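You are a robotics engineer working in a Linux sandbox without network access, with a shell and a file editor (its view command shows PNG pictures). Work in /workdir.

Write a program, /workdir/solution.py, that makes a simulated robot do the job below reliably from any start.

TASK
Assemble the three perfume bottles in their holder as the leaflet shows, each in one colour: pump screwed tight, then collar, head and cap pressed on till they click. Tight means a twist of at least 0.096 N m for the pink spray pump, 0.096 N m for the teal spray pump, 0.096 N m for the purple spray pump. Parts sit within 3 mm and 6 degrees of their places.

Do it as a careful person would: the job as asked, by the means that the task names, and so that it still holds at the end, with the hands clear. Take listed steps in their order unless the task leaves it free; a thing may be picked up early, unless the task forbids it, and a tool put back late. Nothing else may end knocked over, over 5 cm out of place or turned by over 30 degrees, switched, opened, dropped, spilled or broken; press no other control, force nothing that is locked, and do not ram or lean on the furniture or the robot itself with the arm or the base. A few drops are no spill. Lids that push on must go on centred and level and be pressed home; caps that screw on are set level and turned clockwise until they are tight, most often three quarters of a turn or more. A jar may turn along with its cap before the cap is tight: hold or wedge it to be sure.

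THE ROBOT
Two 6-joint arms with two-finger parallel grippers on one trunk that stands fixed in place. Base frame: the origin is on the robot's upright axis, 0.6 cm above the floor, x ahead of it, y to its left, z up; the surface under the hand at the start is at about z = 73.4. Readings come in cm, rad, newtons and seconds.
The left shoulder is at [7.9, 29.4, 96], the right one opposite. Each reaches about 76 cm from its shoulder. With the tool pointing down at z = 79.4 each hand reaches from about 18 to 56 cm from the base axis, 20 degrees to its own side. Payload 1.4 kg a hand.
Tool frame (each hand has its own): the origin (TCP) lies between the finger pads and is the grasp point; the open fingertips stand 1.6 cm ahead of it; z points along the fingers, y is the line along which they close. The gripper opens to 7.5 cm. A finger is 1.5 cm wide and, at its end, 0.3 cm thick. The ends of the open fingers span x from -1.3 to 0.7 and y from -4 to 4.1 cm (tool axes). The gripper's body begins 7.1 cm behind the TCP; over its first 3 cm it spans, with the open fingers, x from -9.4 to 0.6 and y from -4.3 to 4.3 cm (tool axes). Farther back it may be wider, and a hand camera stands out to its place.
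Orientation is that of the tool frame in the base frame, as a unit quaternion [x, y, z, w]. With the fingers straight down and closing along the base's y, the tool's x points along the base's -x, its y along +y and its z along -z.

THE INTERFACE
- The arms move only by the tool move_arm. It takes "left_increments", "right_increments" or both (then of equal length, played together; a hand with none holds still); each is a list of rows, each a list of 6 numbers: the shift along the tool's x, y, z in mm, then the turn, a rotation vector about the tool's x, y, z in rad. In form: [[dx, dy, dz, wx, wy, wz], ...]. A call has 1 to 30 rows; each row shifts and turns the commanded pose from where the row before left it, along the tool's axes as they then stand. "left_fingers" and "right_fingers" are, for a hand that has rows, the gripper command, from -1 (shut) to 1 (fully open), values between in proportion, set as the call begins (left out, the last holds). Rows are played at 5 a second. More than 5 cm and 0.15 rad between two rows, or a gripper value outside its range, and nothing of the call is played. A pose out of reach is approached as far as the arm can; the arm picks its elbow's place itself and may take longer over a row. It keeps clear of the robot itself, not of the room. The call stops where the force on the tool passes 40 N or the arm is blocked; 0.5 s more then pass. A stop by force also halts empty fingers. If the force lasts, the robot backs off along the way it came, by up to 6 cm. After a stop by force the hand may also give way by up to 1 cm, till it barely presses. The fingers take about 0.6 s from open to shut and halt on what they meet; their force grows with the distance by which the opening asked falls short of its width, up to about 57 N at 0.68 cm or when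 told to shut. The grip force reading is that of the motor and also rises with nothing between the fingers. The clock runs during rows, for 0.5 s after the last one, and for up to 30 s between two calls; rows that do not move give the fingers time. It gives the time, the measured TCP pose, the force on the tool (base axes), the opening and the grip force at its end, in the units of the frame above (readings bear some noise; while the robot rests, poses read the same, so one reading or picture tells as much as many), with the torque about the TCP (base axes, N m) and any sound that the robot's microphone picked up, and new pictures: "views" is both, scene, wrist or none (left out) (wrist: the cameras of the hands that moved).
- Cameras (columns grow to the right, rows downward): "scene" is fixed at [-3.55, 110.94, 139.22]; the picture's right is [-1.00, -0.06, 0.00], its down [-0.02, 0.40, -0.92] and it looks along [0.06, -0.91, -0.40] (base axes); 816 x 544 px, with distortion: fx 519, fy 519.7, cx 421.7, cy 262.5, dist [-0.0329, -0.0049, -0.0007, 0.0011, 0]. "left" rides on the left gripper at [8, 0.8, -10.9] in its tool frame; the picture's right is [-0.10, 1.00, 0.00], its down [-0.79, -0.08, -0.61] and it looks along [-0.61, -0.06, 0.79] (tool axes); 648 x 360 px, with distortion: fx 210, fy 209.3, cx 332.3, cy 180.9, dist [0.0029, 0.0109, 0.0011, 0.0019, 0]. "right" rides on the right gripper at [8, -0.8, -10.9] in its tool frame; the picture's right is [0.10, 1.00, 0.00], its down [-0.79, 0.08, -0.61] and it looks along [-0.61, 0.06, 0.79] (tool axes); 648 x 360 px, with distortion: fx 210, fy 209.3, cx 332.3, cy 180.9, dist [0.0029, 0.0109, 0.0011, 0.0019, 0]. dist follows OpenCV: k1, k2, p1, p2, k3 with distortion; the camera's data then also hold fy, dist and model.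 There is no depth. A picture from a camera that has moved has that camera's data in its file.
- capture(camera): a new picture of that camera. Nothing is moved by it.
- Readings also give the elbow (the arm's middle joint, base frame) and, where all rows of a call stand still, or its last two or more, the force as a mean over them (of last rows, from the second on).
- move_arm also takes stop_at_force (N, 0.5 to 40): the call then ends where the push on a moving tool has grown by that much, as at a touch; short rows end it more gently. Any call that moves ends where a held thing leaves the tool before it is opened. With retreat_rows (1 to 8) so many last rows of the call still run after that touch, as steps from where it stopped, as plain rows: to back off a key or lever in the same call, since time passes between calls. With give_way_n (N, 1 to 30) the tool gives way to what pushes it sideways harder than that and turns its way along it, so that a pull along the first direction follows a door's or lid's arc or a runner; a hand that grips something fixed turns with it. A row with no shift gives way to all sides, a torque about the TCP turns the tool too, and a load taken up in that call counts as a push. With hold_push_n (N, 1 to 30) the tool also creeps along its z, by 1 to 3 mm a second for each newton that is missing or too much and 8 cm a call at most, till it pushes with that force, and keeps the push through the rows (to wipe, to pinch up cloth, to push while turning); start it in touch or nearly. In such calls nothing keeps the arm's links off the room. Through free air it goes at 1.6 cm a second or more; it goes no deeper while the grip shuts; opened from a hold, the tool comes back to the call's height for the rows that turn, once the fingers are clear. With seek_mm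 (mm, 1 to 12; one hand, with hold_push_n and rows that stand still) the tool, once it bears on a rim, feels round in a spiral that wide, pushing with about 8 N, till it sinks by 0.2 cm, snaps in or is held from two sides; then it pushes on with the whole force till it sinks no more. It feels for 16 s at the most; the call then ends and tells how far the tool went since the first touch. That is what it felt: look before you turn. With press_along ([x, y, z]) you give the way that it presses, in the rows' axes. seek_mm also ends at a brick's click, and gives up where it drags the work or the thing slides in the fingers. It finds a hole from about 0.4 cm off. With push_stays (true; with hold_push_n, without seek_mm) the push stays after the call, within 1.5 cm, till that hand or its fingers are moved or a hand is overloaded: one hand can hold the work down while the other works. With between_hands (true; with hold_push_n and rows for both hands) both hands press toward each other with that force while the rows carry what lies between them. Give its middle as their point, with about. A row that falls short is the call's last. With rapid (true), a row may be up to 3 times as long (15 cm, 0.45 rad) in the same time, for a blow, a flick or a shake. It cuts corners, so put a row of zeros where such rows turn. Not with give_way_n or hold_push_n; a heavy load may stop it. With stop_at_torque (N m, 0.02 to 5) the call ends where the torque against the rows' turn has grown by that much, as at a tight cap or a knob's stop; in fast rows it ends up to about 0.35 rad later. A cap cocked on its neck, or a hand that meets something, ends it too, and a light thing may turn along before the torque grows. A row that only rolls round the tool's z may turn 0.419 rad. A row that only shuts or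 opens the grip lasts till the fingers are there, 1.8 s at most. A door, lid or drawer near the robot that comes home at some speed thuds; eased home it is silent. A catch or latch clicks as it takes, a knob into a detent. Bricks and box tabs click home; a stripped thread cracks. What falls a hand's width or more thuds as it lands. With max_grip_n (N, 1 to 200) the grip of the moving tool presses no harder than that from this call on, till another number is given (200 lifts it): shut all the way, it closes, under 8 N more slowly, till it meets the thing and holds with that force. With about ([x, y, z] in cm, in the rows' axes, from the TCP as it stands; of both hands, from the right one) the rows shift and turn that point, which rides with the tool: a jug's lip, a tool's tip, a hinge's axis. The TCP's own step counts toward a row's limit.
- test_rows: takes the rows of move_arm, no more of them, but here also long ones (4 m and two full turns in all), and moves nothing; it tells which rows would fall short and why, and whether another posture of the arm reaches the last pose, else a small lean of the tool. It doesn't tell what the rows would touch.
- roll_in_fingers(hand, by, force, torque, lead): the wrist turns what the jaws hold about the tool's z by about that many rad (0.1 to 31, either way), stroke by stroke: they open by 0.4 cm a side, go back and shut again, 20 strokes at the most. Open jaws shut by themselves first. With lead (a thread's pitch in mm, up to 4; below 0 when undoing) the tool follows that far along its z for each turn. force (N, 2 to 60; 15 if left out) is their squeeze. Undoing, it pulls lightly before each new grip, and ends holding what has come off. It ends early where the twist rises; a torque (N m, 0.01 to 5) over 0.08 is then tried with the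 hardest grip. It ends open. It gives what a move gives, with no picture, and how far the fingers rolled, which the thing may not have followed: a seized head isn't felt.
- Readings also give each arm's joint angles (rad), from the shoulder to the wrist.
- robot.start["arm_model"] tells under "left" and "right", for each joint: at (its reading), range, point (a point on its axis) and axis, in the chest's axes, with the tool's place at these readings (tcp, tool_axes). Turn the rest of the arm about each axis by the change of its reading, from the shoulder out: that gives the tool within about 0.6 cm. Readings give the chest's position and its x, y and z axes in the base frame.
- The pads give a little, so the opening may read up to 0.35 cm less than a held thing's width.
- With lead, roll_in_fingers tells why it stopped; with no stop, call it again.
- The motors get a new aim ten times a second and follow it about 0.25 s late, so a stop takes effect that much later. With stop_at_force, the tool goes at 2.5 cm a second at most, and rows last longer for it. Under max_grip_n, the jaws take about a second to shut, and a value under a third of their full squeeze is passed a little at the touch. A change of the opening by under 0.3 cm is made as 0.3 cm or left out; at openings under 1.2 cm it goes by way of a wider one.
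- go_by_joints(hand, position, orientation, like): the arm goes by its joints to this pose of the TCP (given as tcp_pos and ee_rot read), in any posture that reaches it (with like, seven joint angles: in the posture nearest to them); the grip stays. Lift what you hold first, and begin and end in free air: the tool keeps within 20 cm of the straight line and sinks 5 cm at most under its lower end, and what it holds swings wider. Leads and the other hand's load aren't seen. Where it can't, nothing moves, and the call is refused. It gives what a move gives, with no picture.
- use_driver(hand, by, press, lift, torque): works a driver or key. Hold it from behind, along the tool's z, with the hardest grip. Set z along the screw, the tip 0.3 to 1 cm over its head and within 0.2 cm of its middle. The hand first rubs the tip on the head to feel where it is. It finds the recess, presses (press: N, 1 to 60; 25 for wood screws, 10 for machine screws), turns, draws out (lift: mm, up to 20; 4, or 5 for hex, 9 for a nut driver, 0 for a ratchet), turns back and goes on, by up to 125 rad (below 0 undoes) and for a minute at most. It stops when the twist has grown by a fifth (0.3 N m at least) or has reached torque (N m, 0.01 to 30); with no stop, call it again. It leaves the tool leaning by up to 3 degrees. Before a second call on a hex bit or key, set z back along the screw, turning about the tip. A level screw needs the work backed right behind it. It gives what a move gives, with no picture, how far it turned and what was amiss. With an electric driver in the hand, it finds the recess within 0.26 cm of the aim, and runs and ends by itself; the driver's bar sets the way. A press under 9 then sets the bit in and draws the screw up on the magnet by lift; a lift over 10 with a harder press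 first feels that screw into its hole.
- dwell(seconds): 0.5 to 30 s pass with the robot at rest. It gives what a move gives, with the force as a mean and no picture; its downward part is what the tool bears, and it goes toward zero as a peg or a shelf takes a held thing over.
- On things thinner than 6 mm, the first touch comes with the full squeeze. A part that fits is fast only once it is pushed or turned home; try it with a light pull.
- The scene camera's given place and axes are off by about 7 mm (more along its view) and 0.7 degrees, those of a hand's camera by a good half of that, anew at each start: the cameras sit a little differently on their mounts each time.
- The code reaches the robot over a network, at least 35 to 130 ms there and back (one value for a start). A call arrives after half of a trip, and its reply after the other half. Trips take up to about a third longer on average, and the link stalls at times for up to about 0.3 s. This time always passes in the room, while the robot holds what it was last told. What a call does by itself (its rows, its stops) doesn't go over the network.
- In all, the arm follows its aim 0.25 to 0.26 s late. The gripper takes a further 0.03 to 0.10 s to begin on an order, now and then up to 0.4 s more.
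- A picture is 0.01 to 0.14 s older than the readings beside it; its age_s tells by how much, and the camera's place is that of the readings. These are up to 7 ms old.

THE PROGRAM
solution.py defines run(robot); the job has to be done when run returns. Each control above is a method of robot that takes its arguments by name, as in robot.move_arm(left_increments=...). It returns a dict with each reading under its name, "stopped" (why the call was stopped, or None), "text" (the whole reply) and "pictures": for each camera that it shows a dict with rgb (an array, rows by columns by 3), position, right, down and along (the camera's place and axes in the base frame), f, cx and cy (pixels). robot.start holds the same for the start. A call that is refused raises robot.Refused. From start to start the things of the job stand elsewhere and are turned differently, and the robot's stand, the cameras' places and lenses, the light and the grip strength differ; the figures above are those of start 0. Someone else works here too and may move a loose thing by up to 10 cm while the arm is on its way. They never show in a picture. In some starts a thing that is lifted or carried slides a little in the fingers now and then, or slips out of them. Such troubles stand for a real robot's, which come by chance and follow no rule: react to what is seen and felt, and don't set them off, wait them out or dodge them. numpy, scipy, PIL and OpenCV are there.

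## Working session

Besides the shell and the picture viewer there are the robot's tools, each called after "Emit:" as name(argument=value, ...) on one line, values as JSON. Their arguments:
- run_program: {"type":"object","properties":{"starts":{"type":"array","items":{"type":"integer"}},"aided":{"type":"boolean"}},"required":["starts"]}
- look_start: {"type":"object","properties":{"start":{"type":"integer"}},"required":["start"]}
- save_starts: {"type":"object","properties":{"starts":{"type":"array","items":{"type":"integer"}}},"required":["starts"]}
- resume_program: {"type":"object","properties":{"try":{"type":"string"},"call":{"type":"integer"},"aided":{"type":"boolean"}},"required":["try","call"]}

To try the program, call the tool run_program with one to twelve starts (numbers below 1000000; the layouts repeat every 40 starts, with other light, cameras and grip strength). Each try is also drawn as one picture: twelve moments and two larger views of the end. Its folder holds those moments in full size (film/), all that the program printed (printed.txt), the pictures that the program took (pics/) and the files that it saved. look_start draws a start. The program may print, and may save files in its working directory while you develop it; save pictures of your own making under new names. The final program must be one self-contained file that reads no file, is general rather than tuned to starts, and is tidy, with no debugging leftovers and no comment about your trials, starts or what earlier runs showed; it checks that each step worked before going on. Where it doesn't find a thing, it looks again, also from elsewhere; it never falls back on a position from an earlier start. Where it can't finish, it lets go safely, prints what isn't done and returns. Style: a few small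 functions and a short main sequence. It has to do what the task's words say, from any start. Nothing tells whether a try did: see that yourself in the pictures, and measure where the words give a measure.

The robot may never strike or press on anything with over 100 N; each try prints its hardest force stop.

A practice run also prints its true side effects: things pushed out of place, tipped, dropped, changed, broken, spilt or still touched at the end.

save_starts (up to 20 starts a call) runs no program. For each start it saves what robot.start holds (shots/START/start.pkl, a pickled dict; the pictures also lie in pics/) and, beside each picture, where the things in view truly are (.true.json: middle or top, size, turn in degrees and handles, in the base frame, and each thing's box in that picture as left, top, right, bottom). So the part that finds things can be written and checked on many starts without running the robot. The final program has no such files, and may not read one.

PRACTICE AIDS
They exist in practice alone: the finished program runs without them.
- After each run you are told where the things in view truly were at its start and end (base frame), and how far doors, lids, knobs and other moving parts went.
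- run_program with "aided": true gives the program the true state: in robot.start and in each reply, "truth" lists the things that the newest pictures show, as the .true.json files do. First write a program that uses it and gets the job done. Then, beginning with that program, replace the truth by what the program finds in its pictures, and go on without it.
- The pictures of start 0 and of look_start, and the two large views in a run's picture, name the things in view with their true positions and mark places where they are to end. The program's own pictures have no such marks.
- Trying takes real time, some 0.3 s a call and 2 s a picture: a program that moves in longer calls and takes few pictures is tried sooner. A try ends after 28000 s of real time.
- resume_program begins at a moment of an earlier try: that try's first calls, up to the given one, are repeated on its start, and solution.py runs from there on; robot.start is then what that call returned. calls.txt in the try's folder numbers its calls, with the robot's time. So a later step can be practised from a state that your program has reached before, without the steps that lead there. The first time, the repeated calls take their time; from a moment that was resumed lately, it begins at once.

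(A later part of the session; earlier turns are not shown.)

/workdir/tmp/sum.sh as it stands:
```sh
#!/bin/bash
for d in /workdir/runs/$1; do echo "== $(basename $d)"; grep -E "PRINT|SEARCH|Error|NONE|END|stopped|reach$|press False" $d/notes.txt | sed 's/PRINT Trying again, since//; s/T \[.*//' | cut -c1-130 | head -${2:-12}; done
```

Emit:
run_program(starts=[0,1,3,5,6,7,8,9,10,23], aided=true)

```text
start 0: the program ran to its end; ended at 2799 s after 2308 calls; force stops 0; side effects: none; picture: runs/030_start0/film.png
truly, at the start (base frame, cm): pink perfume bottle middle [49.6, 16.4, 76.5], turned -8.0 degrees; teal perfume bottle middle [50.6, 5.8, 76.5], turned 107.0 degrees; purple perfume bottle middle [38.3, 21.7, 76.5], turned 135.0 degrees; pink spray pump middle [35.6, -5.4, 74.5], turned -61.0 degrees; pink bottle collar middle [66.3, -21.3, 74.3], turned 93.0 degrees; pink spray head middle [46.6, -10.1, 74.1], turned -5.0 degrees; pink bottle cap middle [30.5, 15.0, 75.2], turned 149.0 degrees; teal spray pump middle [46.1, 5.5, 75.7], turned 107.0 degrees; teal bottle collar middle [53.4, -2.9, 74.3], turned -106.0 degrees; teal spray head middle [24.2, 3.8, 74.1], turned 8.0 degrees; teal bottle cap middle [50.3, 41.4, 75.2], turned 147.0 degrees; purple spray pump middle [49.0, 32.0, 74.4], turned 166.0 degrees; purple bottle collar middle [24.7, -21.4, 74.3], turned 54.0 degrees; purple spray head middle [45.2, 25.7, 74.1], turned -81.0 degrees; purple bottle cap middle [23.8, 17.0, 75.2], turned 123.0 degrees; pink gift box lid flap middle [34.0, 48.0, 73.6], turned to 0.0 degrees (shut 90.0, open 0.0)
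truly, at the end (base frame, cm): pink perfume bottle middle [41.4, 12.8, 77.1], turned 96.0 degrees; teal perfume bottle middle [42.4, 4.4, 77.1], turned 97.0 degrees; purple perfume bottle middle [43.5, -4.1, 77.1], turned 97.0 degrees; pink bottle collar middle [41.4, 12.8, 80.1], turned 94.0 degrees; pink bottle cap middle [41.4, 12.8, 81.3], turned 159.0 degrees; teal bottle collar middle [42.4, 4.4, 80.1], turned -76.0 degrees; teal bottle cap middle [42.4, 4.4, 81.3], turned 82.0 degrees; purple bottle collar middle [43.5, -4.1, 80.1], turned 18.0 degrees; purple bottle cap middle [43.5, -4.1, 81.3], turned 83.0 degrees; pink gift box lid flap middle [34.0, 48.0, 73.6], turned to 0.0 degrees (shut 90.0, open 0.0); pink gift box right lid wing middle [23.3, 54.9, 73.6], turned to 0.0 degrees (shut 90.0, open 0.0); pink gift box lid middle [32.9, 56.4, 73.6], turned to -0.0 degrees (shut 90.0, open 0.0); pink gift box left lid wing middle [42.6, 57.3, 73.6], turned to 0.0 degrees (shut 90.0, open 0.0); pink gift box right back ear middle [21.0, 64.0, 73.6], turned to 0.0 degrees (shut 90.0, open 0.0); pink gift box back wall middle [31.8, 65.2, 73.6], turned to -0.0 degrees (shut 90.0, open 0.0); pink blusher middle [44.1, -62.0, 73.8], turned -83.0 degrees
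truly, parts that move: pink gift box lid flap turns from 90 (shut) to 0 (open) degrees: 0 at the start, 0 to 0 on the way, 0 at the end; pink gift box right lid wing turns from 90 (shut) to 0 (open) degrees: 0 at the start, 0 to 0 on the way, 0 at the end; pink gift box lid turns from 90 (shut) to 0 (open) degrees: -0 at the start, -0 to -0 on the way, -0 at the end; pink gift box left lid wing turns from 90 (shut) to 0 (open) degrees: 0 at the start, 0 to 0 on the way, 0 at the end; pink gift box right back ear turns from 90 (shut) to 0 (open) degrees: 0 at the start, 0 to 0 on the way, 0 at the end; pink gift box back wall turns from 90 (shut) to 0 (open) degrees: -0 at the start, -0 to -0 on the way, -0 at the end

start 1: the program ran to its end; ended at 1942 s after 1461 calls; force stops 0; side effects: none; picture: runs/030_start1/film.png
truly, at the start (base frame, cm): pink perfume bottle middle [53.7, 21.8, 77.8], turned 174.0 degrees; teal perfume bottle middle [29.7, 21.9, 77.8], turned -37.0 degrees; purple perfume bottle middle [38.9, 26.5, 77.8], turned -129.0 degrees; pink spray pump middle [53.0, 4.3, 75.8], turned -116.0 degrees; pink bottle collar middle [26.0, -4.9, 75.6], turned 66.0 degrees; pink spray head middle [39.1, -10.9, 75.4], turned 2.0 degrees; pink bottle cap middle [39.1, 12.5, 76.5], turned -26.0 degrees; teal spray pump middle [28.0, 12.0, 75.8], turned 19.0 degrees; teal bottle collar middle [30.4, -25.1, 75.6], turned 6.0 degrees; teal spray head middle [45.4, 16.8, 75.4], turned 99.0 degrees; teal bottle cap middle [39.9, 19.5, 76.5], turned -143.0 degrees; purple spray pump middle [43.9, 9.1, 76.8], turned 138.0 degrees; purple bottle collar middle [53.1, -6.3, 75.6], turned -4.0 degrees; purple spray head middle [48.0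, 24.3, 75.4], turned 134.0 degrees; purple bottle cap middle [36.1, -1.8, 76.5], turned 105.0 degrees; pink gift box lid flap middle [44.6, 46.6, 74.9], turned to 0.0 degrees (shut 90.0, open 0.0)
truly, at the end (base frame, cm): pink perfume bottle middle [45.2, 10.6, 78.4], turned 85.0 degrees; teal perfume bottle middle [44.7, 2.1, 78.4], turned -94.0 degrees; purple perfume bottle middle [44.2, -6.3, 78.4], turned -94.0 degrees; pink bottle collar middle [45.2, 10.6, 81.4], turned 100.0 degrees; pink bottle cap middle [45.2, 10.6, 82.6], turned -27.0 degrees; teal bottle collar middle [44.7, 2.1, 81.4], turned 6.0 degrees; teal bottle cap middle [44.7, 2.1, 82.6], turned -163.0 degrees; purple spray pump middle [44.2, -6.3, 79.6], turned 86.0 degrees; purple bottle collar middle [44.2, -6.3, 81.4], turned -1.0 degrees; purple spray head middle [44.2, -6.3, 83.1], turned 101.0 degrees; purple bottle cap middle [44.2, -6.3, 82.6], turned 63.0 degrees; pink gift box right lid wing middle [35.4, 55.4, 74.9], turned to 0.0 degrees (shut 90.0, open 0.0); pink gift box lid flap middle [44.6, 46.6, 74.9], turned to 0.0 degrees (shut 90.0, open 0.0); pink gift box lid middle [45.1, 55.1, 74.9], turned to -0.0 degrees (shut 90.0, open 0.0); pink blusher middle [33.9, -63.3, 75.1], turned -94.0 degrees; brown bronzer middle [41.9, -63.8, 75.1], turned -94.0 degrees
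truly, parts that move: pink gift box lid flap turns from 90 (shut) to 0 (open) degrees: 0 at the start, 0 to 0 on the way, 0 at the end; pink gift box right lid wing turns from 90 (shut) to 0 (open) degrees: 0 at the start, 0 to 0 on the way, 0 at the end; pink gift box lid turns from 90 (shut) to 0 (open) degrees: -0 at the start, -0 to -0 on the way, -0 at the end; pink gift box right back ear turns from 90 (shut) to 0 (open) degrees: 0 at the start, 0 to 0 on the way, 0 at the end

start 3: the program ran to its end; ended at 1919 s after 1603 calls; force stops 0; side effects: none; picture: runs/030_start3/film.png
truly, at the start (base frame, cm): pink perfume bottle middle [63.9, 15.3, 77.2], turned -60.0 degrees; teal perfume bottle middle [57.6, -20.7, 77.2], turned 34.0 degrees; purple perfume bottle middle [39.9, -1.4, 77.2], turned 48.0 degrees; pink spray pump middle [49.3, -36.7, 75.1], turned -124.0 degrees; pink bottle collar middle [25.4, -26.4, 74.9], turned 28.0 degrees; pink spray head middle [31.4, -9.0, 74.7], turned 100.0 degrees; pink bottle cap middle [66.6, 5.6, 75.9], turned -37.0 degrees; teal spray pump middle [33.9, -32.9, 75.1], turned -125.0 degrees; teal bottle collar middle [38.3, -21.7, 74.9], turned 125.0 degrees; teal spray head middle [45.8, -2.4, 74.7], turned -151.0 degrees; teal bottle cap middle [33.5, 1.1, 75.9], turned 86.0 degrees; purple spray pump middle [59.0, -12.5, 75.1], turned 85.0 degrees; purple bottle collar middle [59.0, -38.3, 74.9], turned -135.0 degrees; purple spray head middle [47.9, 16.6, 74.7], turned 16.0 degrees; purple bottle cap middle [49.7, 8.9, 75.9], turned -168.0 degrees; pink gift box right lid wing middle [50.0, 42.3, 74.2], turned to 0.0 degrees (shut 90.0, open 0.0)
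truly, at the end (base frame, cm): pink perfume bottle middle [51.9, -3.4, 77.8], turned -103.0 degrees; teal perfume bottle middle [49.9, -11.8, 77.8], turned 75.0 degrees; purple perfume bottle middle [48.0, -20.0, 77.8], turned 76.0 degrees; pink bottle collar middle [51.9, -3.4, 80.7], turned -16.0 degrees; pink bottle cap middle [51.9, -3.4, 82.0], turned -48.0 degrees; teal spray pump middle [49.9, -11.8, 78.9], turned -168.0 degrees; teal bottle collar middle [49.9, -11.8, 80.7], turned 157.0 degrees; teal spray head middle [49.9, -11.8, 82.3], turned -137.0 degrees; teal bottle cap middle [49.9, -11.8, 82.0], turned 64.0 degrees; purple spray pump middle [48.0, -20.0, 78.9], turned 116.0 degrees; purple bottle collar middle [48.0, -20.0, 80.7], turned -111.0 degrees; purple spray head middle [48.0, -20.0, 82.3], turned -16.0 degrees; purple bottle cap middle [48.0, -20.0, 82.0], turned 156.0 degrees; pink gift box right lid wing middle [50.0, 42.3, 74.2], turned to 0.0 degrees (shut 90.0, open 0.0); pink gift box right back ear middle [51.1, 51.7, 74.2], turned to 0.0 degrees (shut 90.0, open 0.0); pink gift box lid flap middle [57.5, 32.1, 74.2], turned to 0.0 degrees (shut 90.0, open 0.0)
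truly, parts that move: pink gift box right lid wing turns from 90 (shut) to 0 (open) degrees: 0 at the start, 0 to 0 on the way, 0 at the end; pink gift box lid flap turns from 90 (shut) to 0 (open) degrees: 0 at the start, 0 to 0 on the way, 0 at the end; pink gift box right back ear turns from 90 (shut) to 0 (open) degrees: 0 at the start, 0 to 0 on the way, 0 at the end; pink gift box right side turns from 90 (shut) to 0 (open) degrees: -0 at the start, -0 to -0 on the way, -0 at the end; pink gift box left lid wing turns from 90 (shut) to 0 (open) degrees: 0 at the start, 0 to 0 on the way, 0 at the end; pink gift box lid turns from 90 (shut) to 0 (open) degrees: -0 at the start, -0 to -0 on the way, -0 at the end; pink gift box back wall turns from 90 (shut) to 0 (open) degrees: -0 at the start, -0 to -0 on the way, -0 at the end

start 5: the program ran to its end; ended at 1172 s after 877 calls; force stops 1, the hardest at 40 N; side effects: none; picture: runs/030_start5/film.png
truly, at the start (base frame, cm): pink perfume bottle middle [46.5, 1.1, 76.7], turned 133.0 degrees; teal perfume bottle middle [25.8, -3.1, 76.7], turned 55.0 degrees; purple perfume bottle middle [51.5, -24.6, 76.7], turned 89.0 degrees; pink spray pump middle [36.2, -30.0, 74.6], turned 131.0 degrees; pink bottle collar middle [23.7, -27.8, 74.4], turned -166.0 degrees; pink spray head middle [57.1, -5.2, 74.2], turned -97.0 degrees; pink bottle cap middle [57.6, 1.1, 75.4], turned 96.0 degrees; teal spray pump middle [25.5, -11.2, 74.6], turned 159.0 degrees; teal bottle collar middle [29.3, -42.0, 74.4], turned 174.0 degrees; teal spray head middle [35.3, -23.3, 74.2], turned 109.0 degrees; teal bottle cap middle [38.5, 15.2, 75.4], turned 59.0 degrees; purple spray pump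 middle [43.0, -46.5, 74.6], turned 171.0 degrees; purple bottle collar middle [53.5, -42.5, 74.4], turned 76.0 degrees; purple spray head middle [23.6, -19.3, 74.2], turned -25.0 degrees; purple bottle cap middle [33.4, -3.7, 75.4], turned -43.0 degrees; pink gift box lid flap middle [46.7, 26.9, 73.7], turned to 0.0 degrees (shut 90.0, open 0.0)
truly, at the end (base frame, cm): pink perfume bottle middle [44.0, -9.0, 77.3], turned 79.0 degrees; teal perfume bottle middle [42.7, -17.4, 77.3], turned 79.0 degrees; purple perfume bottle middle [41.3, -25.8, 77.3], turned 79.0 degrees; pink spray pump middle [44.0, -9.0, 78.5], turned -150.0 degrees; pink bottle collar middle [44.0, -9.0, 80.2], turned -104.0 degrees; pink spray head middle [57.1, -5.2, 74.2], turned -97.0 degrees; pink bottle cap middle [57.6, 1.1, 75.4], turned 96.0 degrees; teal spray pump middle [42.7, -17.4, 78.5], turned -122.0 degrees; teal bottle collar middle [42.7, -17.4, 80.2], turned -135.0 degrees; teal bottle cap middle [38.5, 15.2, 75.4], turned 59.0 degrees; purple spray pump middle [41.3, -25.8, 78.5], turned 140.0 degrees; purple bottle collar middle [53.5, -42.5, 74.4], turned 76.0 degrees; purple bottle cap middle [33.6, -3.6, 75.4], turned -43.0 degrees; pink gift box right back ear middle [38.7, 45.9, 73.7], turned to 0.0 degrees (shut 90.0, open 0.0); pink gift box right lid wing middle [38.4, 36.5, 73.7], turned to 0.0 degrees (shut 90.0, open 0.0); pink gift box right side middle [40.2, 55.1, 73.7], turned to -0.0 degrees (shut 90.0, open 0.0)
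truly, parts that move: pink gift box lid flap turns from 90 (shut) to 0 (open) degrees: 0 at the start, 0 to 0 on the way, 0 at the end; pink gift box right lid wing turns from 90 (shut) to 0 (open) degrees: 0 at the start, 0 to 0 on the way, 0 at the end; pink gift box right back ear turns from 90 (shut) to 0 (open) degrees: 0 at the start, 0 to 0 on the way, 0 at the end; pink gift box right side turns from 90 (shut) to 0 (open) degrees: -0 at the start, -0 to -0 on the way, -0 at the end; pink gift box lid turns from 90 (shut) to 0 (open) degrees: -0 at the start, -0 to -0 on the way, -0 at the end; pink gift box back wall turns from 90 (shut) to 0 (open) degrees: -0 at the start, -0 to -0 on the way, -0 at the end

start 6: the program ran to its end; ended at 1858 s after 1505 calls; force stops 0; side effects: none; picture: runs/030_start6/film.png
truly, at the start (base frame, cm): pink perfume bottle middle [41.2, -0.8, 76.4], turned 74.0 degrees; teal perfume bottle middle [31.4, 5.9, 76.4], turned -13.0 degrees; purple perfume bottle middle [36.8, 25.6, 76.4], turned -60.0 degrees; pink spray pump middle [24.7, -22.4, 74.3], turned 65.0 degrees; pink bottle collar middle [50.7, -13.9, 74.1], turned -64.0 degrees; pink spray head middle [28.4, -14.4, 73.9], turned -35.0 degrees; pink bottle cap middle [59.5, 18.3, 75.1], turned -114.0 degrees; teal spray pump middle [37.4, -34.5, 74.3], turned -136.0 degrees; teal bottle collar middle [53.5, -4.6, 74.1], turned -89.0 degrees; teal spray head middle [34.6, -10.6, 73.9], turned -168.0 degrees; teal bottle cap middle [57.3, 3.9, 75.1], turned -123.0 degrees; purple spray pump middle [36.8, -16.2, 74.3], turned -147.0 degrees; purple bottle collar middle [40.1, -8.5, 74.1], turned -58.0 degrees; purple spray head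 middle [28.2, -3.0, 73.9], turned -32.0 degrees; purple bottle cap middle [35.4, 12.5, 75.1], turned 98.0 degrees; pink gift box lid flap middle [52.3, 40.0, 73.4], turned to 0.0 degrees (shut 90.0, open 0.0)
truly, at the end (base frame, cm): pink perfume bottle middle [48.8, 4.2, 77.0], turned 78.0 degrees; teal perfume bottle middle [47.2, -4.2, 77.0], turned -100.0 degrees; purple perfume bottle middle [45.7, -12.6, 77.0], turned -100.0 degrees; pink bottle cap middle [48.8, 4.2, 81.2], turned -140.0 degrees; teal bottle collar middle [47.2, -4.2, 79.9], turned -49.0 degrees; teal bottle cap middle [47.2, -4.2, 81.2], turned -91.0 degrees; purple spray pump middle [45.7, -12.6, 78.1], turned 144.0 degrees; purple bottle collar middle [45.7, -12.6, 79.9], turned -20.0 degrees; purple spray head middle [45.7, -12.6, 81.5], turned -60.0 degrees; purple bottle cap middle [45.7, -12.6, 81.2], turned 68.0 degrees; pink gift box right lid wing middle [44.2, 49.8, 73.4], turned to 0.0 degrees (shut 90.0, open 0.0); pink gift box right back ear middle [44.8, 59.2, 73.4], turned to 0.0 degrees (shut 90.0, open 0.0); pink gift box lid flap middle [52.3, 40.0, 73.4], turned to 0.0 degrees (shut 90.0, open 0.0); pink blusher middle [28.9, -67.9, 73.7], turned -100.0 degrees; pink gift box lid middle [53.9, 48.3, 73.4], turned to -0.0 degrees (shut 90.0, open 0.0); brown bronzer middle [36.8, -69.4, 73.7], turned -100.0 degrees
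truly, parts that move: pink gift box lid flap turns from 90 (shut) to 0 (open) degrees: 0 at the start, 0 to 0 on the way, 0 at the end; pink gift box right lid wing turns from 90 (shut) to 0 (open) degrees: 0 at the start, 0 to 0 on the way, 0 at the end; pink gift box right back ear turns from 90 (shut) to 0 (open) degrees: 0 at the start, 0 to 0 on the way, 0 at the end; pink gift box lid turns from 90 (shut) to 0 (open) degrees: -0 at the start, -0 to -0 on the way, -0 at the end

start 7: the program ran to its end; ended at 1928 s after 1587 calls; force stops 0; side effects: none; picture: runs/030_start7/film.png
truly, at the start (base frame, cm): pink perfume bottle middle [63.2, 7.7, 77.5], turned 6.0 degrees; teal perfume bottle middle [37.4, 30.5, 77.5], turned -69.0 degrees; purple perfume bottle middle [33.0, 36.0, 77.5], turned -3.0 degrees; pink spray pump middle [67.4, -12.8, 75.5], turned -8.0 degrees; pink bottle collar middle [32.4, -2.1, 75.2], turned 74.0 degrees; pink spray head middle [29.2, 6.1, 75.0], turned -120.0 degrees; pink bottle cap middle [42.7, -5.0, 76.2], turned 52.0 degrees; teal spray pump middle [31.4, 21.2, 75.5], turned 118.0 degrees; teal bottle collar middle [72.5, -21.2, 75.2], turned -40.0 degrees; teal spray head middle [42.6, 10.2, 75.0], turned 4.0 degrees; teal bottle cap middle [47.5, 27.6, 76.2], turned -170.0 degrees; purple spray pump middle [45.7, 21.6, 75.5], turned 29.0 degrees; purple bottle collar middle [60.0, -1.2, 75.2], turned 174.0 degrees; purple spray head middle [44.2, 35.9, 75.0], turned 132.0 degrees; purple bottle cap middle [36.4, 8.1, 76.2], turned 102.0 degrees; pink gift box lid flap middle [38.8, 50.6, 74.5], turned to 0.0 degrees (shut 90.0, open 0.0)
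truly, at the end (base frame, cm): pink perfume bottle middle [47.7, 15.7, 78.1], turned -80.0 degrees; teal perfume bottle middle [49.2, 7.3, 78.1], turned -80.0 degrees; purple perfume bottle middle [50.6, -1.1, 78.1], turned -80.0 degrees; pink bottle collar middle [47.7, 15.7, 81.1], turned 106.0 degrees; pink bottle cap middle [47.7, 15.7, 82.3], turned 80.0 degrees; teal bottle collar middle [49.2, 7.3, 81.1], turned -8.0 degrees; teal bottle cap middle [49.2, 7.3, 82.3], turned 167.0 degrees; purple spray pump middle [50.6, -1.1, 79.3], turned 118.0 degrees; purple bottle collar middle [50.6, -1.1, 81.1], turned -174.0 degrees; purple spray head middle [50.6, -1.1, 82.7], turned 83.0 degrees; purple bottle cap middle [50.6, -1.1, 82.3], turned 80.0 degrees; pink gift box lid flap middle [38.8, 50.6, 74.5], turned to 0.0 degrees (shut 90.0, open 0.0); pink gift box right lid wing middle [27.8, 57.0, 74.5], turned to 0.0 degrees (shut 90.0, open 0.0); pink gift box lid middle [37.4, 58.9, 74.5], turned to -0.0 degrees (shut 90.0, open 0.0); pink gift box right back ear middle [25.1, 66.0, 74.5], turned to 0.0 degrees (shut 90.0, open 0.0); pink gift box left lid wing middle [47.0, 60.2, 74.5], turned to 0.0 degrees (shut 90.0, open 0.0)
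truly, parts that move: pink gift box lid flap turns from 90 (shut) to 0 (open) degrees: 0 at the start, 0 to 0 on the way, 0 at the end; pink gift box right lid wing turns from 90 (shut) to 0 (open) degrees: 0 at the start, 0 to 0 on the way, 0 at the end; pink gift box left lid wing turns from 90 (shut) to 0 (open) degrees: 0 at the start, 0 to 0 on the way, 0 at the end; pink gift box lid turns from 90 (shut) to 0 (open) degrees: -0 at the start, -0 to -0 on the way, -0 at the end; pink gift box right back ear turns from 90 (shut) to 0 (open) degrees: 0 at the start, 0 to 0 on the way, 0 at the end

start 8: the program ran to its end; ended at 1905 s after 1513 calls; force stops 0; side effects: none; picture: runs/030_start8/film.png
truly, at the start (base frame, cm): pink perfume bottle middle [36.6, 10.2, 76.2], turned 34.0 degrees; teal perfume bottle middle [28.1, 1.1, 76.2], turned 136.0 degrees; purple perfume bottle middle [31.3, 36.7, 76.2], turned -135.0 degrees; pink spray pump middle [35.2, 17.8, 74.2], turned 143.0 degrees; pink bottle collar middle [61.4, -11.3, 74.0], turned -95.0 degrees; pink spray head middle [59.9, 12.3, 73.8], turned -127.0 degrees; pink bottle cap middle [37.8, 30.0, 74.9], turned 89.0 degrees; teal spray pump middle [23.5, 24.0, 74.2], turned 144.0 degrees; teal bottle collar middle [49.4, -9.2, 74.0], turned -4.0 degrees; teal spray head middle [32.8, -12.9, 73.8], turned -29.0 degrees; teal bottle cap middle [39.1, 41.6, 74.9], turned 170.0 degrees; purple spray pump middle [27.6, 12.2, 74.2], turned 130.0 degrees; purple bottle collar middle [56.4, 2.6, 74.0], turned -108.0 degrees; purple spray head middle [38.7, 36.6, 73.8], turned -124.0 degrees; purple bottle cap middle [21.2, 42.2, 74.9], turned 43.0 degrees; pink gift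 box lid flap middle [32.6, 56.5, 73.3], turned to 0.0 degrees (shut 90.0, open 0.0)
truly, at the end (base frame, cm): pink perfume bottle middle [43.1, 22.0, 76.8], turned 102.0 degrees; teal perfume bottle middle [44.9, 13.7, 76.8], turned 101.0 degrees; purple perfume bottle middle [46.7, 5.4, 76.8], turned 101.0 degrees; pink bottle cap middle [43.1, 22.0, 81.0], turned 75.0 degrees; teal bottle cap middle [44.9, 13.7, 81.0], turned 132.0 degrees; purple bottle cap middle [46.7, 5.4, 81.0], turned 86.0 degrees; pink gift box lid flap middle [32.6, 56.5, 73.3], turned to 0.0 degrees (shut 90.0, open 0.0); pink gift box right lid wing middle [21.4, 62.4, 73.3], turned to 0.0 degrees (shut 90.0, open 0.0); pink gift box lid middle [30.8, 64.7, 73.3], turned to -0.0 degrees (shut 90.0, open 0.0); pink blusher middle [52.4, -52.2, 73.5], turned -78.0 degrees; pink gift box left lid wing middle [40.4, 66.5, 73.3], turned to 0.0 degrees (shut 90.0, open 0.0); pink gift box right back ear middle [18.2, 71.3, 73.3], turned to 0.0 degrees (shut 90.0, open 0.0); pink gift box back wall middle [28.9, 73.4, 73.3], turned to -0.0 degrees (shut 90.0, open 0.0); brown bronzer middle [60.3, -50.5, 73.5], turned -78.0 degrees; pink gift box left back ear middle [39.6, 75.9, 73.3], turned to 0.0 degrees (shut 90.0, open 0.0)
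truly, parts that move: pink gift box lid flap turns from 90 (shut) to 0 (open) degrees: 0 at the start, 0 to 0 on the way, 0 at the end; pink gift box right lid wing turns from 90 (shut) to 0 (open) degrees: 0 at the start, 0 to 0 on the way, 0 at the end; pink gift box lid turns from 90 (shut) to 0 (open) degrees: -0 at the start, -0 to -0 on the way, -0 at the end; pink gift box left lid wing turns from 90 (shut) to 0 (open) degrees: 0 at the start, 0 to 0 on the way, 0 at the end; pink gift box right back ear turns from 90 (shut) to 0 (open) degrees: 0 at the start, 0 to 0 on the way, 0 at the end; pink gift box back wall turns from 90 (shut) to 0 (open) degrees: -0 at the start, -0 to -0 on the way, -0 at the end; pink gift box left back ear turns from 90 (shut) to 0 (open) degrees: 0 at the start, 0 to 0 on the way, 0 at the end

start 9: the program ran to its end; ended at 1443 s after 1021 calls; force stops 1, the hardest at 40 N; side effects: none; picture: runs/030_start9/film.png
truly, at the start (base frame, cm): pink perfume bottle middle [30.4, 11.4, 77.8], turned -120.0 degrees; teal perfume bottle middle [48.7, -2.6, 77.8], turned -149.0 degrees; purple perfume bottle middle [34.9, -16.1, 77.8], turned 16.0 degrees; pink spray pump middle [31.6, -2.6, 75.8], turned 56.0 degrees; pink bottle collar middle [27.1, -14.6, 75.5], turned -136.0 degrees; pink spray head middle [34.4, 5.3, 75.3], turned 24.0 degrees; pink bottle cap middle [49.8, 3.8, 76.5], turned 81.0 degrees; teal spray pump middle [23.9, -4.8, 75.8], turned -158.0 degrees; teal bottle collar middle [25.8, -25.7, 75.5], turned 42.0 degrees; teal spray head middle [45.7, 10.7, 75.3], turned 110.0 degrees; teal bottle cap middle [37.3, 35.3, 76.5], turned -62.0 degrees; purple spray pump middle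 [47.7, -15.5, 75.8], turned 17.0 degrees; purple bottle collar middle [33.9, -26.0, 75.5], turned 168.0 degrees; purple spray head middle [35.9, 14.8, 75.3], turned 162.0 degrees; purple bottle cap middle [23.5, 13.4, 76.5], turned 178.0 degrees; pink gift box lid flap middle [30.5, 42.5, 74.8], turned to 0.0 degrees (shut 90.0, open 0.0)
truly, at the end (base frame, cm): pink perfume bottle middle [40.4, 7.9, 78.4], turned -80.0 degrees; teal perfume bottle middle [42.0, -0.5, 78.4], turned -79.0 degrees; purple perfume bottle middle [43.6, -8.8, 78.4], turned -81.0 degrees; pink spray pump middle [40.4, 7.9, 79.6], turned -146.0 degrees; pink bottle collar middle [40.4, 7.9, 81.4], turned -106.0 degrees; pink spray head middle [34.4, 5.3, 75.3], turned 24.0 degrees; pink bottle cap middle [49.8, 3.8, 76.5], turned 81.0 degrees; teal spray pump middle [42.0, -0.5, 79.6], turned -138.0 degrees; teal bottle collar middle [42.0, -0.5, 81.4], turned 22.0 degrees; teal spray head middle [45.7, 10.7, 75.3], turned 110.0 degrees; teal bottle cap middle [37.3, 35.3, 76.5], turned -62.0 degrees; purple spray pump middle [43.6, -8.8, 79.6], turned -146.0 degrees; purple bottle collar middle [33.9, -26.0, 75.5], turned 168.0 degrees; purple spray head middle [35.9, 14.8, 75.3], turned 162.0 degrees; purple bottle cap middle [23.5, 13.4, 76.5], turned 178.0 degrees; pink gift box lid flap middle [30.5, 42.5, 74.8], turned to 0.0 degrees (shut 90.0, open 0.0)
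truly, parts that move: pink gift box lid flap turns from 90 (shut) to 0 (open) degrees: 0 at the start, 0 to 0 on the way, 0 at the end; pink gift box lid turns from 90 (shut) to 0 (open) degrees: -0 at the start, -0 to -0 on the way, -0 at the end; pink gift box right lid wing turns from 90 (shut) to 0 (open) degrees: 0 at the start, 0 to 0 on the way, 0 at the end

start 10: the program ran to its end; ended at 1833 s after 1392 calls; force stops 0; side effects: none; picture: runs/030_start10/film.png
truly, at the start (base frame, cm): pink perfume bottle middle [27.3, -11.4, 77.3], turned 107.0 degrees; teal perfume bottle middle [51.2, 12.6, 77.3], turned -176.0 degrees; purple perfume bottle middle [37.3, -0.8, 77.3], turned 40.0 degrees; pink spray pump middle [56.3, -3.2, 75.3], turned -95.0 degrees; pink bottle collar middle [53.1, -12.8, 75.1], turned 175.0 degrees; pink spray head middle [32.0, 15.4, 74.9], turned -113.0 degrees; pink bottle cap middle [36.4, -11.6, 76.0], turned -50.0 degrees; teal spray pump middle [36.1, -20.4, 75.3], turned -71.0 degrees; teal bottle collar middle [56.5, -18.3, 75.1], turned -89.0 degrees; teal spray head middle [48.9, 5.0, 74.9], turned 48.0 degrees; teal bottle cap middle [31.3, 24.6, 76.0], turned -145.0 degrees; purple spray pump middle [28.5, -31.4, 75.3], turned -37.0 degrees; purple bottle collar middle [36.4, -34.2, 75.1], turned -109.0 degrees; purple spray head middle [38.5, 13.0, 74.9], turned 27.0 degrees; purple bottle cap middle [29.0, 10.8, 76.0], turned -88.0 degrees; pink gift box right lid wing middle [27.6, 44.3, 74.4], turned to 0.0 degrees (shut 90.0, open 0.0)
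truly, at the end (base frame, cm): pink perfume bottle middle [44.1, 1.6, 77.9], turned 95.0 degrees; teal perfume bottle middle [44.9, -6.9, 77.9], turned 94.0 degrees; purple perfume bottle middle [45.6, -15.3, 77.9], turned 94.0 degrees; pink bottle cap middle [44.1, 1.6, 82.1], turned -43.0 degrees; teal bottle collar middle [44.9, -6.9, 80.9], turned -74.0 degrees; teal bottle cap middle [44.9, -6.9, 82.1], turned -164.0 degrees; purple spray pump middle [45.6, -15.3, 79.1], turned -168.0 degrees; purple bottle collar middle [45.6, -15.3, 80.9], turned -84.0 degrees; purple spray head middle [45.6, -15.4, 82.5], turned -1.0 degrees; purple bottle cap middle [45.6, -15.3, 82.1], turned -130.0 degrees; pink gift box right lid wing middle [27.6, 44.3, 74.4], turned to 0.0 degrees (shut 90.0, open 0.0); pink gift box lid middle [37.3, 45.5, 74.4], turned to -0.0 degrees (shut 90.0, open 0.0); pink gift box lid flap middle [38.0, 37.1, 74.4], turned to 0.0 degrees (shut 90.0, open 0.0); pink gift box right back ear middle [25.6, 53.6, 74.4], turned to 0.0 degrees (shut 90.0, open 0.0); pink gift box back wall middle [36.5, 54.4, 74.4], turned to -0.0 degrees (shut 90.0, open 0.0); pink gift box left lid wing middle [47.0, 46.0, 74.4], turned to 0.0 degrees (shut 90.0, open 0.0)
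truly, parts that move: pink gift box right lid wing turns from 90 (shut) to 0 (open) degrees: 0 at the start, 0 to 0 on the way, 0 at the end; pink gift box lid flap turns from 90 (shut) to 0 (open) degrees: 0 at the start, 0 to 0 on the way, 0 at the end; pink gift box lid turns from 90 (shut) to 0 (open) degrees: -0 at the start, -0 to -0 on the way, -0 at the end; pink gift box right back ear turns from 90 (shut) to 0 (open) degrees: 0 at the start, 0 to 0 on the way, 0 at the end; pink gift box back wall turns from 90 (shut) to 0 (open) degrees: -0 at the start, -0 to -0 on the way, -0 at the end; pink gift box left lid wing turns from 90 (shut) to 0 (open) degrees: 0 at the start, 0 to 0 on the way, 0 at the end

start 23: the program ran to its end; ended at 2207 s after 1568 calls; force stops 0; side effects: none; picture: runs/030_start23/film.png
truly, at the start (base frame, cm): pink perfume bottle middle [44.3, 4.6, 77.7], turned -63.0 degrees; teal perfume bottle middle [57.8, 14.4, 77.7], turned 117.0 degrees; purple perfume bottle middle [39.4, -5.9, 77.7], turned -54.0 degrees; pink spray pump middle [47.5, -8.0, 76.5], turned -123.0 degrees; pink bottle collar middle [28.7, -17.1, 75.5], turned 42.0 degrees; pink spray head middle [51.0, 28.6, 75.3], turned 177.0 degrees; pink bottle cap middle [36.0, 12.4, 76.4], turned 105.0 degrees; teal spray pump middle [48.2, -1.2, 75.6], turned 172.0 degrees; teal bottle collar middle [60.9, -1.9, 75.5], turned -20.0 degrees; teal spray head middle [43.5, 11.4, 75.3], turned -71.0 degrees; teal bottle cap middle [65.6, 30.2, 76.4], turned -2.0 degrees; purple spray pump middle [46.3, -28.7, 75.7], turned 64.0 degrees; purple bottle collar middle [58.3, -14.0, 75.5], turned -102.0 degrees; purple spray head middle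 [42.5, -14.9, 75.3], turned 89.0 degrees; purple bottle cap middle [46.3, 35.9, 76.4], turned -112.0 degrees
truly, at the end (base frame, cm): pink perfume bottle middle [55.2, 5.8, 78.3], turned -103.0 degrees; teal perfume bottle middle [53.4, -2.5, 78.3], turned 78.0 degrees; purple perfume bottle middle [51.6, -10.8, 78.3], turned -102.0 degrees; pink bottle collar middle [55.2, 5.8, 81.3], turned 84.0 degrees; pink bottle cap middle [55.2, 5.8, 82.5], turned 113.0 degrees; teal bottle collar middle [53.4, -2.5, 81.3], turned 13.0 degrees; teal bottle cap middle [53.4, -2.5, 82.5], turned -32.0 degrees; purple bottle collar middle [51.6, -10.8, 81.3], turned -93.0 degrees; purple bottle cap middle [51.6, -10.8, 82.5], turned -162.0 degrees; pink blusher middle [32.8, -65.6, 75.0], turned -102.0 degrees; pink gift box right lid wing middle [52.2, 51.6, 74.8], turned to 0.0 degrees (shut 90.0, open 0.0); brown bronzer middle [40.6, -67.3, 75.0], turned -102.0 degrees; pink gift box lid flap middle [60.0, 41.5, 74.8], turned to 0.0 degrees (shut 90.0, open 0.0); pink gift box lid middle [61.8, 49.8, 74.8], turned to -0.0 degrees (shut 90.0, open 0.0)
truly, parts that move: pink gift box lid flap turns from 90 (shut) to 0 (open) degrees: 0 at the start, 0 to 0 on the way, 0 at the end; pink gift box right lid wing turns from 90 (shut) to 0 (open) degrees: 0 at the start, 0 to 0 on the way, 0 at the end; pink gift box right back ear turns from 90 (shut) to 0 (open) degrees: 0 at the start, 0 to 0 on the way, 0 at the end; pink gift box lid turns from 90 (shut) to 0 (open) degrees: -0 at the start, -0 to -0 on the way, -0 at the end; pink gift box left lid wing turns from 90 (shut) to 0 (open) degrees: 0 at the start, 0 to 0 on the way, 0 at the end
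```

```bash
cd /workdir; tmp/sum.sh '030_*' 16; for s in 5 9; do tail -42 runs/030_start$s/notes.txt | head -24 | cut -c1-200; done
```

```text
== 030_start0
[112]   ! {'stopped': 'stopped in row 5 (left hand): the held thing left the tool; the commanded pose is now the measured one', 's
[112]  the left arm was stopped: stopped in row 5 (left hand): the held thing left the tool; the commanded pose is now the measure
[114] SEARCH pink bottle
[250]   ! {'stopped': 'stopped in row 1 (left hand): the held thing left the tool; the commanded pose is now the measured one', 's
[250]  the left arm was stopped: stopped in row 1 (left hand): the held thing left the tool; the commanded pose is now the measure
[252] SEARCH purple bottle
[1266]   press False 21 3.08 
[1310]   press False 21 3.08 
[1361]   press False 21 3.08 
[1410]   press False 29 3.08 
[1455]   press False 21 3.08 
[1501]   press False 21 3.08 
[1547]   press False 21 3.08 
[1593]   press False 29 3.09 
[1631]   press False 29 3.09 
[1645]   press False 29 3.09 
== 030_start1
[1461] PRINT All three bottles are assembled.
[1461] END cpu 98
== 030_start10
[1392] PRINT All three bottles are assembled.
[1392] END cpu 89
== 030_start23
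[42] SEARCH pink bottle
[175] SEARCH pink cap
[1078]  the teal collar isn't where it was.
[1080] SEARCH teal collar
[1568] PRINT All three bottles are assembled.
[1568] END cpu 109
== 030_start3
[684]  the purple pump isn't where it was.
[686] SEARCH purple pump
[1603] PRINT All three bottles are assembled.
[1603] END cpu 90
== 030_start5
[875]   ! {'stopped': 'stopped in row 2 (right hand): the force on the tool passed its limit at 40 N (the readings are from after 
[875]  the right arm was stopped: stopped in row 2 (right hand): the force on the tool passed its limit at 40 N (the readings are 
KeyError: ('teal', 'collar')
[877] END cpu 58
== 030_start6
[1313]  the pink cap isn't where it was.
[1315] SEARCH pink cap
[1505] PRINT All three bottles are assembled.
[1505] END cpu 90
== 030_start7
[1587] PRINT All three bottles are assembled.
[1587] END cpu 98
== 030_start8
[237]  the pink pump has shifted in the jaws.
[603]  the purple pump isn't where it was.
[605] SEARCH purple pump
[1513] PRINT All three bottles are assembled.
[1513] END cpu 98
== 030_start9
[1019]   ! {'stopped': 'stopped in row 2 (right hand): the force on the tool passed its limit at 40 N (the readings are from after
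[1019]  the right arm was stopped: stopped in row 2 (right hand): the force on the tool passed its limit at 40 N (the readings are
KeyError: ('teal', 'collar')
[1021] END cpu 80
[420]   picked 2.0 24.5 [-0.21  0.02  0.51 -0.03 -0.   -0.02]
[446]   lower -1.0 0.3 32.6 T [-0.1  0. ] top 11.4 yaw -120.0 tilt 1 btilt 0
[477]   lower 1.9 1.8 0.6 T [0.1 0. ] top 8.3 yaw -120.0 tilt 2 btilt 2
[484] ADVANCE teal pump [ 42.73 -17.45   7.17] up 1.00 cpu 45
[484]   strokes right 16 0
[578]   stroke True 19.4 [-0.    0.    5.62] T [0. 0.] top 7.6 yaw -122.0 tilt 0 btilt 0
[585] ADVANCE purple pump [ 41.41 -46.33   1.08] up -0.00 cpu 48
[585]   plan purple pump 5.4 right seat lean 36 rel -54 w 2.06
[602]   picked 2.0 25.5 [-0.07  0.01 -0.03 -0.   -0.    0.  ]
[625]   lower 0.3 0.0 33.2 T [0. 0.] top 11.5 yaw 141.0 tilt 0 btilt 0
[654]   lower 0.9 -0.7 -0.9 T [0. 0.] top 8.2 yaw 141.0 tilt 0 btilt 0
[661] ADVANCE purple pump [ 41.56 -25.96   7.13] up 1.00 cpu 50
[661]   strokes right 16 0
[757]   stroke True 19.4 [-0.    0.    5.57] T [0. 0.] top 7.6 yaw 140.0 tilt 0 btilt 0
[764] ADVANCE pink collar [ 23.75 -27.93   0.84] up 1.00 cpu 53
[764]   plan pink collar 6.7 right seat lean -6 rel -6 w 2.8
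[780]   picked 2.55 20.9 [-0.08  0.   -0.1  -0.   -0.01  0.01]
[809]   lower 0.1 -0.3 5.1 T [0. 0.] top 7.6 yaw -104.0 tilt 0 btilt 0
[813]   ! {'heard': 'snap'} 
[814]   press True 21 2.52 T [0. 0.] top 6.9 yaw -104.0 tilt 0 btilt 0
[820] ADVANCE teal collar [ 29.47 -42.15   0.82] up 1.00 cpu 56
[820]   plan teal collar 7.0 right seat lean 6 rel 6 w 2.8
[836]   picked 2.58 25.8 [-0.1   0.02 -0.15  0.   -0.01  0.01]
[869]   lower -0.3 -0.1 5.1 T [0. 0.] top 7.6 yaw -135.0 tilt 0 btilt 0
[509]   picked 2.04 21.6 [ 0.02  0.02 -0.06  0.    0.   -0.  ]
[533]   lower 0.6 0.9 33.0 T [0.1 0.2] top 11.5 yaw -138.0 tilt 0 btilt 0
[565]   lower 1.5 1.8 0.9 T [0. 0.] top 8.3 yaw -138.0 tilt 2 btilt 2
[572] ADVANCE teal pump [42.52 -0.27  7.13] up 1.00 cpu 65
[572]   strokes left 13 24
[679]   stroke True 19.9 [-0.   0.   5.2] T [0. 0.] top 7.6 yaw -140.0 tilt 0 btilt 0
[686] ADVANCE purple pump [25.7   3.23  1.07] up 0.02 cpu 68
[686]   plan purple pump 5.5 left seat lean 41 rel -48 w 2.06
[707]   picked 1.99 25.4 [-0.07 -0.01 -0.05 -0.   -0.    0.  ]
[736]   lower -0.6 0.5 33.3 T [-0.1  0.1] top 11.4 yaw -144.0 tilt 1 btilt 0
[771]   lower 1.0 0.2 1.0 T [0. 0.] top 8.2 yaw -144.0 tilt 0 btilt 0
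[778] ADVANCE purple pump [44.2  -8.76  7.09] up 1.00 cpu 71
[778]   strokes right 13 18
[894]   stroke True 19.9 [0.   0.01 5.25] T [0. 0.] top 7.6 yaw -146.0 tilt 0 btilt 0
[901] ADVANCE pink collar [ 27.6  -14.4    0.81] up 1.00 cpu 74
[901]   plan pink collar 6.9 left seat lean 12 rel 12 w 2.8
[918]   picked 2.59 23.9 [ 0.03 -0.02 -0.1  -0.   -0.01 -0.  ]
[951]   lower 0.6 -0.4 -1.0 T [0. 0.] top 7.0 yaw -106.0 tilt 0 btilt 0
[956]   ! {'heard': 'snap'} 
[957]   press True 21 2.57 T [0. 0.] top 6.9 yaw -106.0 tilt 0 btilt 0
[963] ADVANCE teal collar [ 26.22 -25.63   0.81] up 1.00 cpu 77
[963]   plan teal collar 6.7 right seat lean 18 rel 18 w 2.8
[979]   picked 2.57 22.9 [-0.02  0.04 -0.03  0.01 -0.01  0.01]
[1014]   lower 0.1 -0.9 6.7 T [0. 0.] top 7.7 yaw 20.0 tilt 0 btilt 0
```

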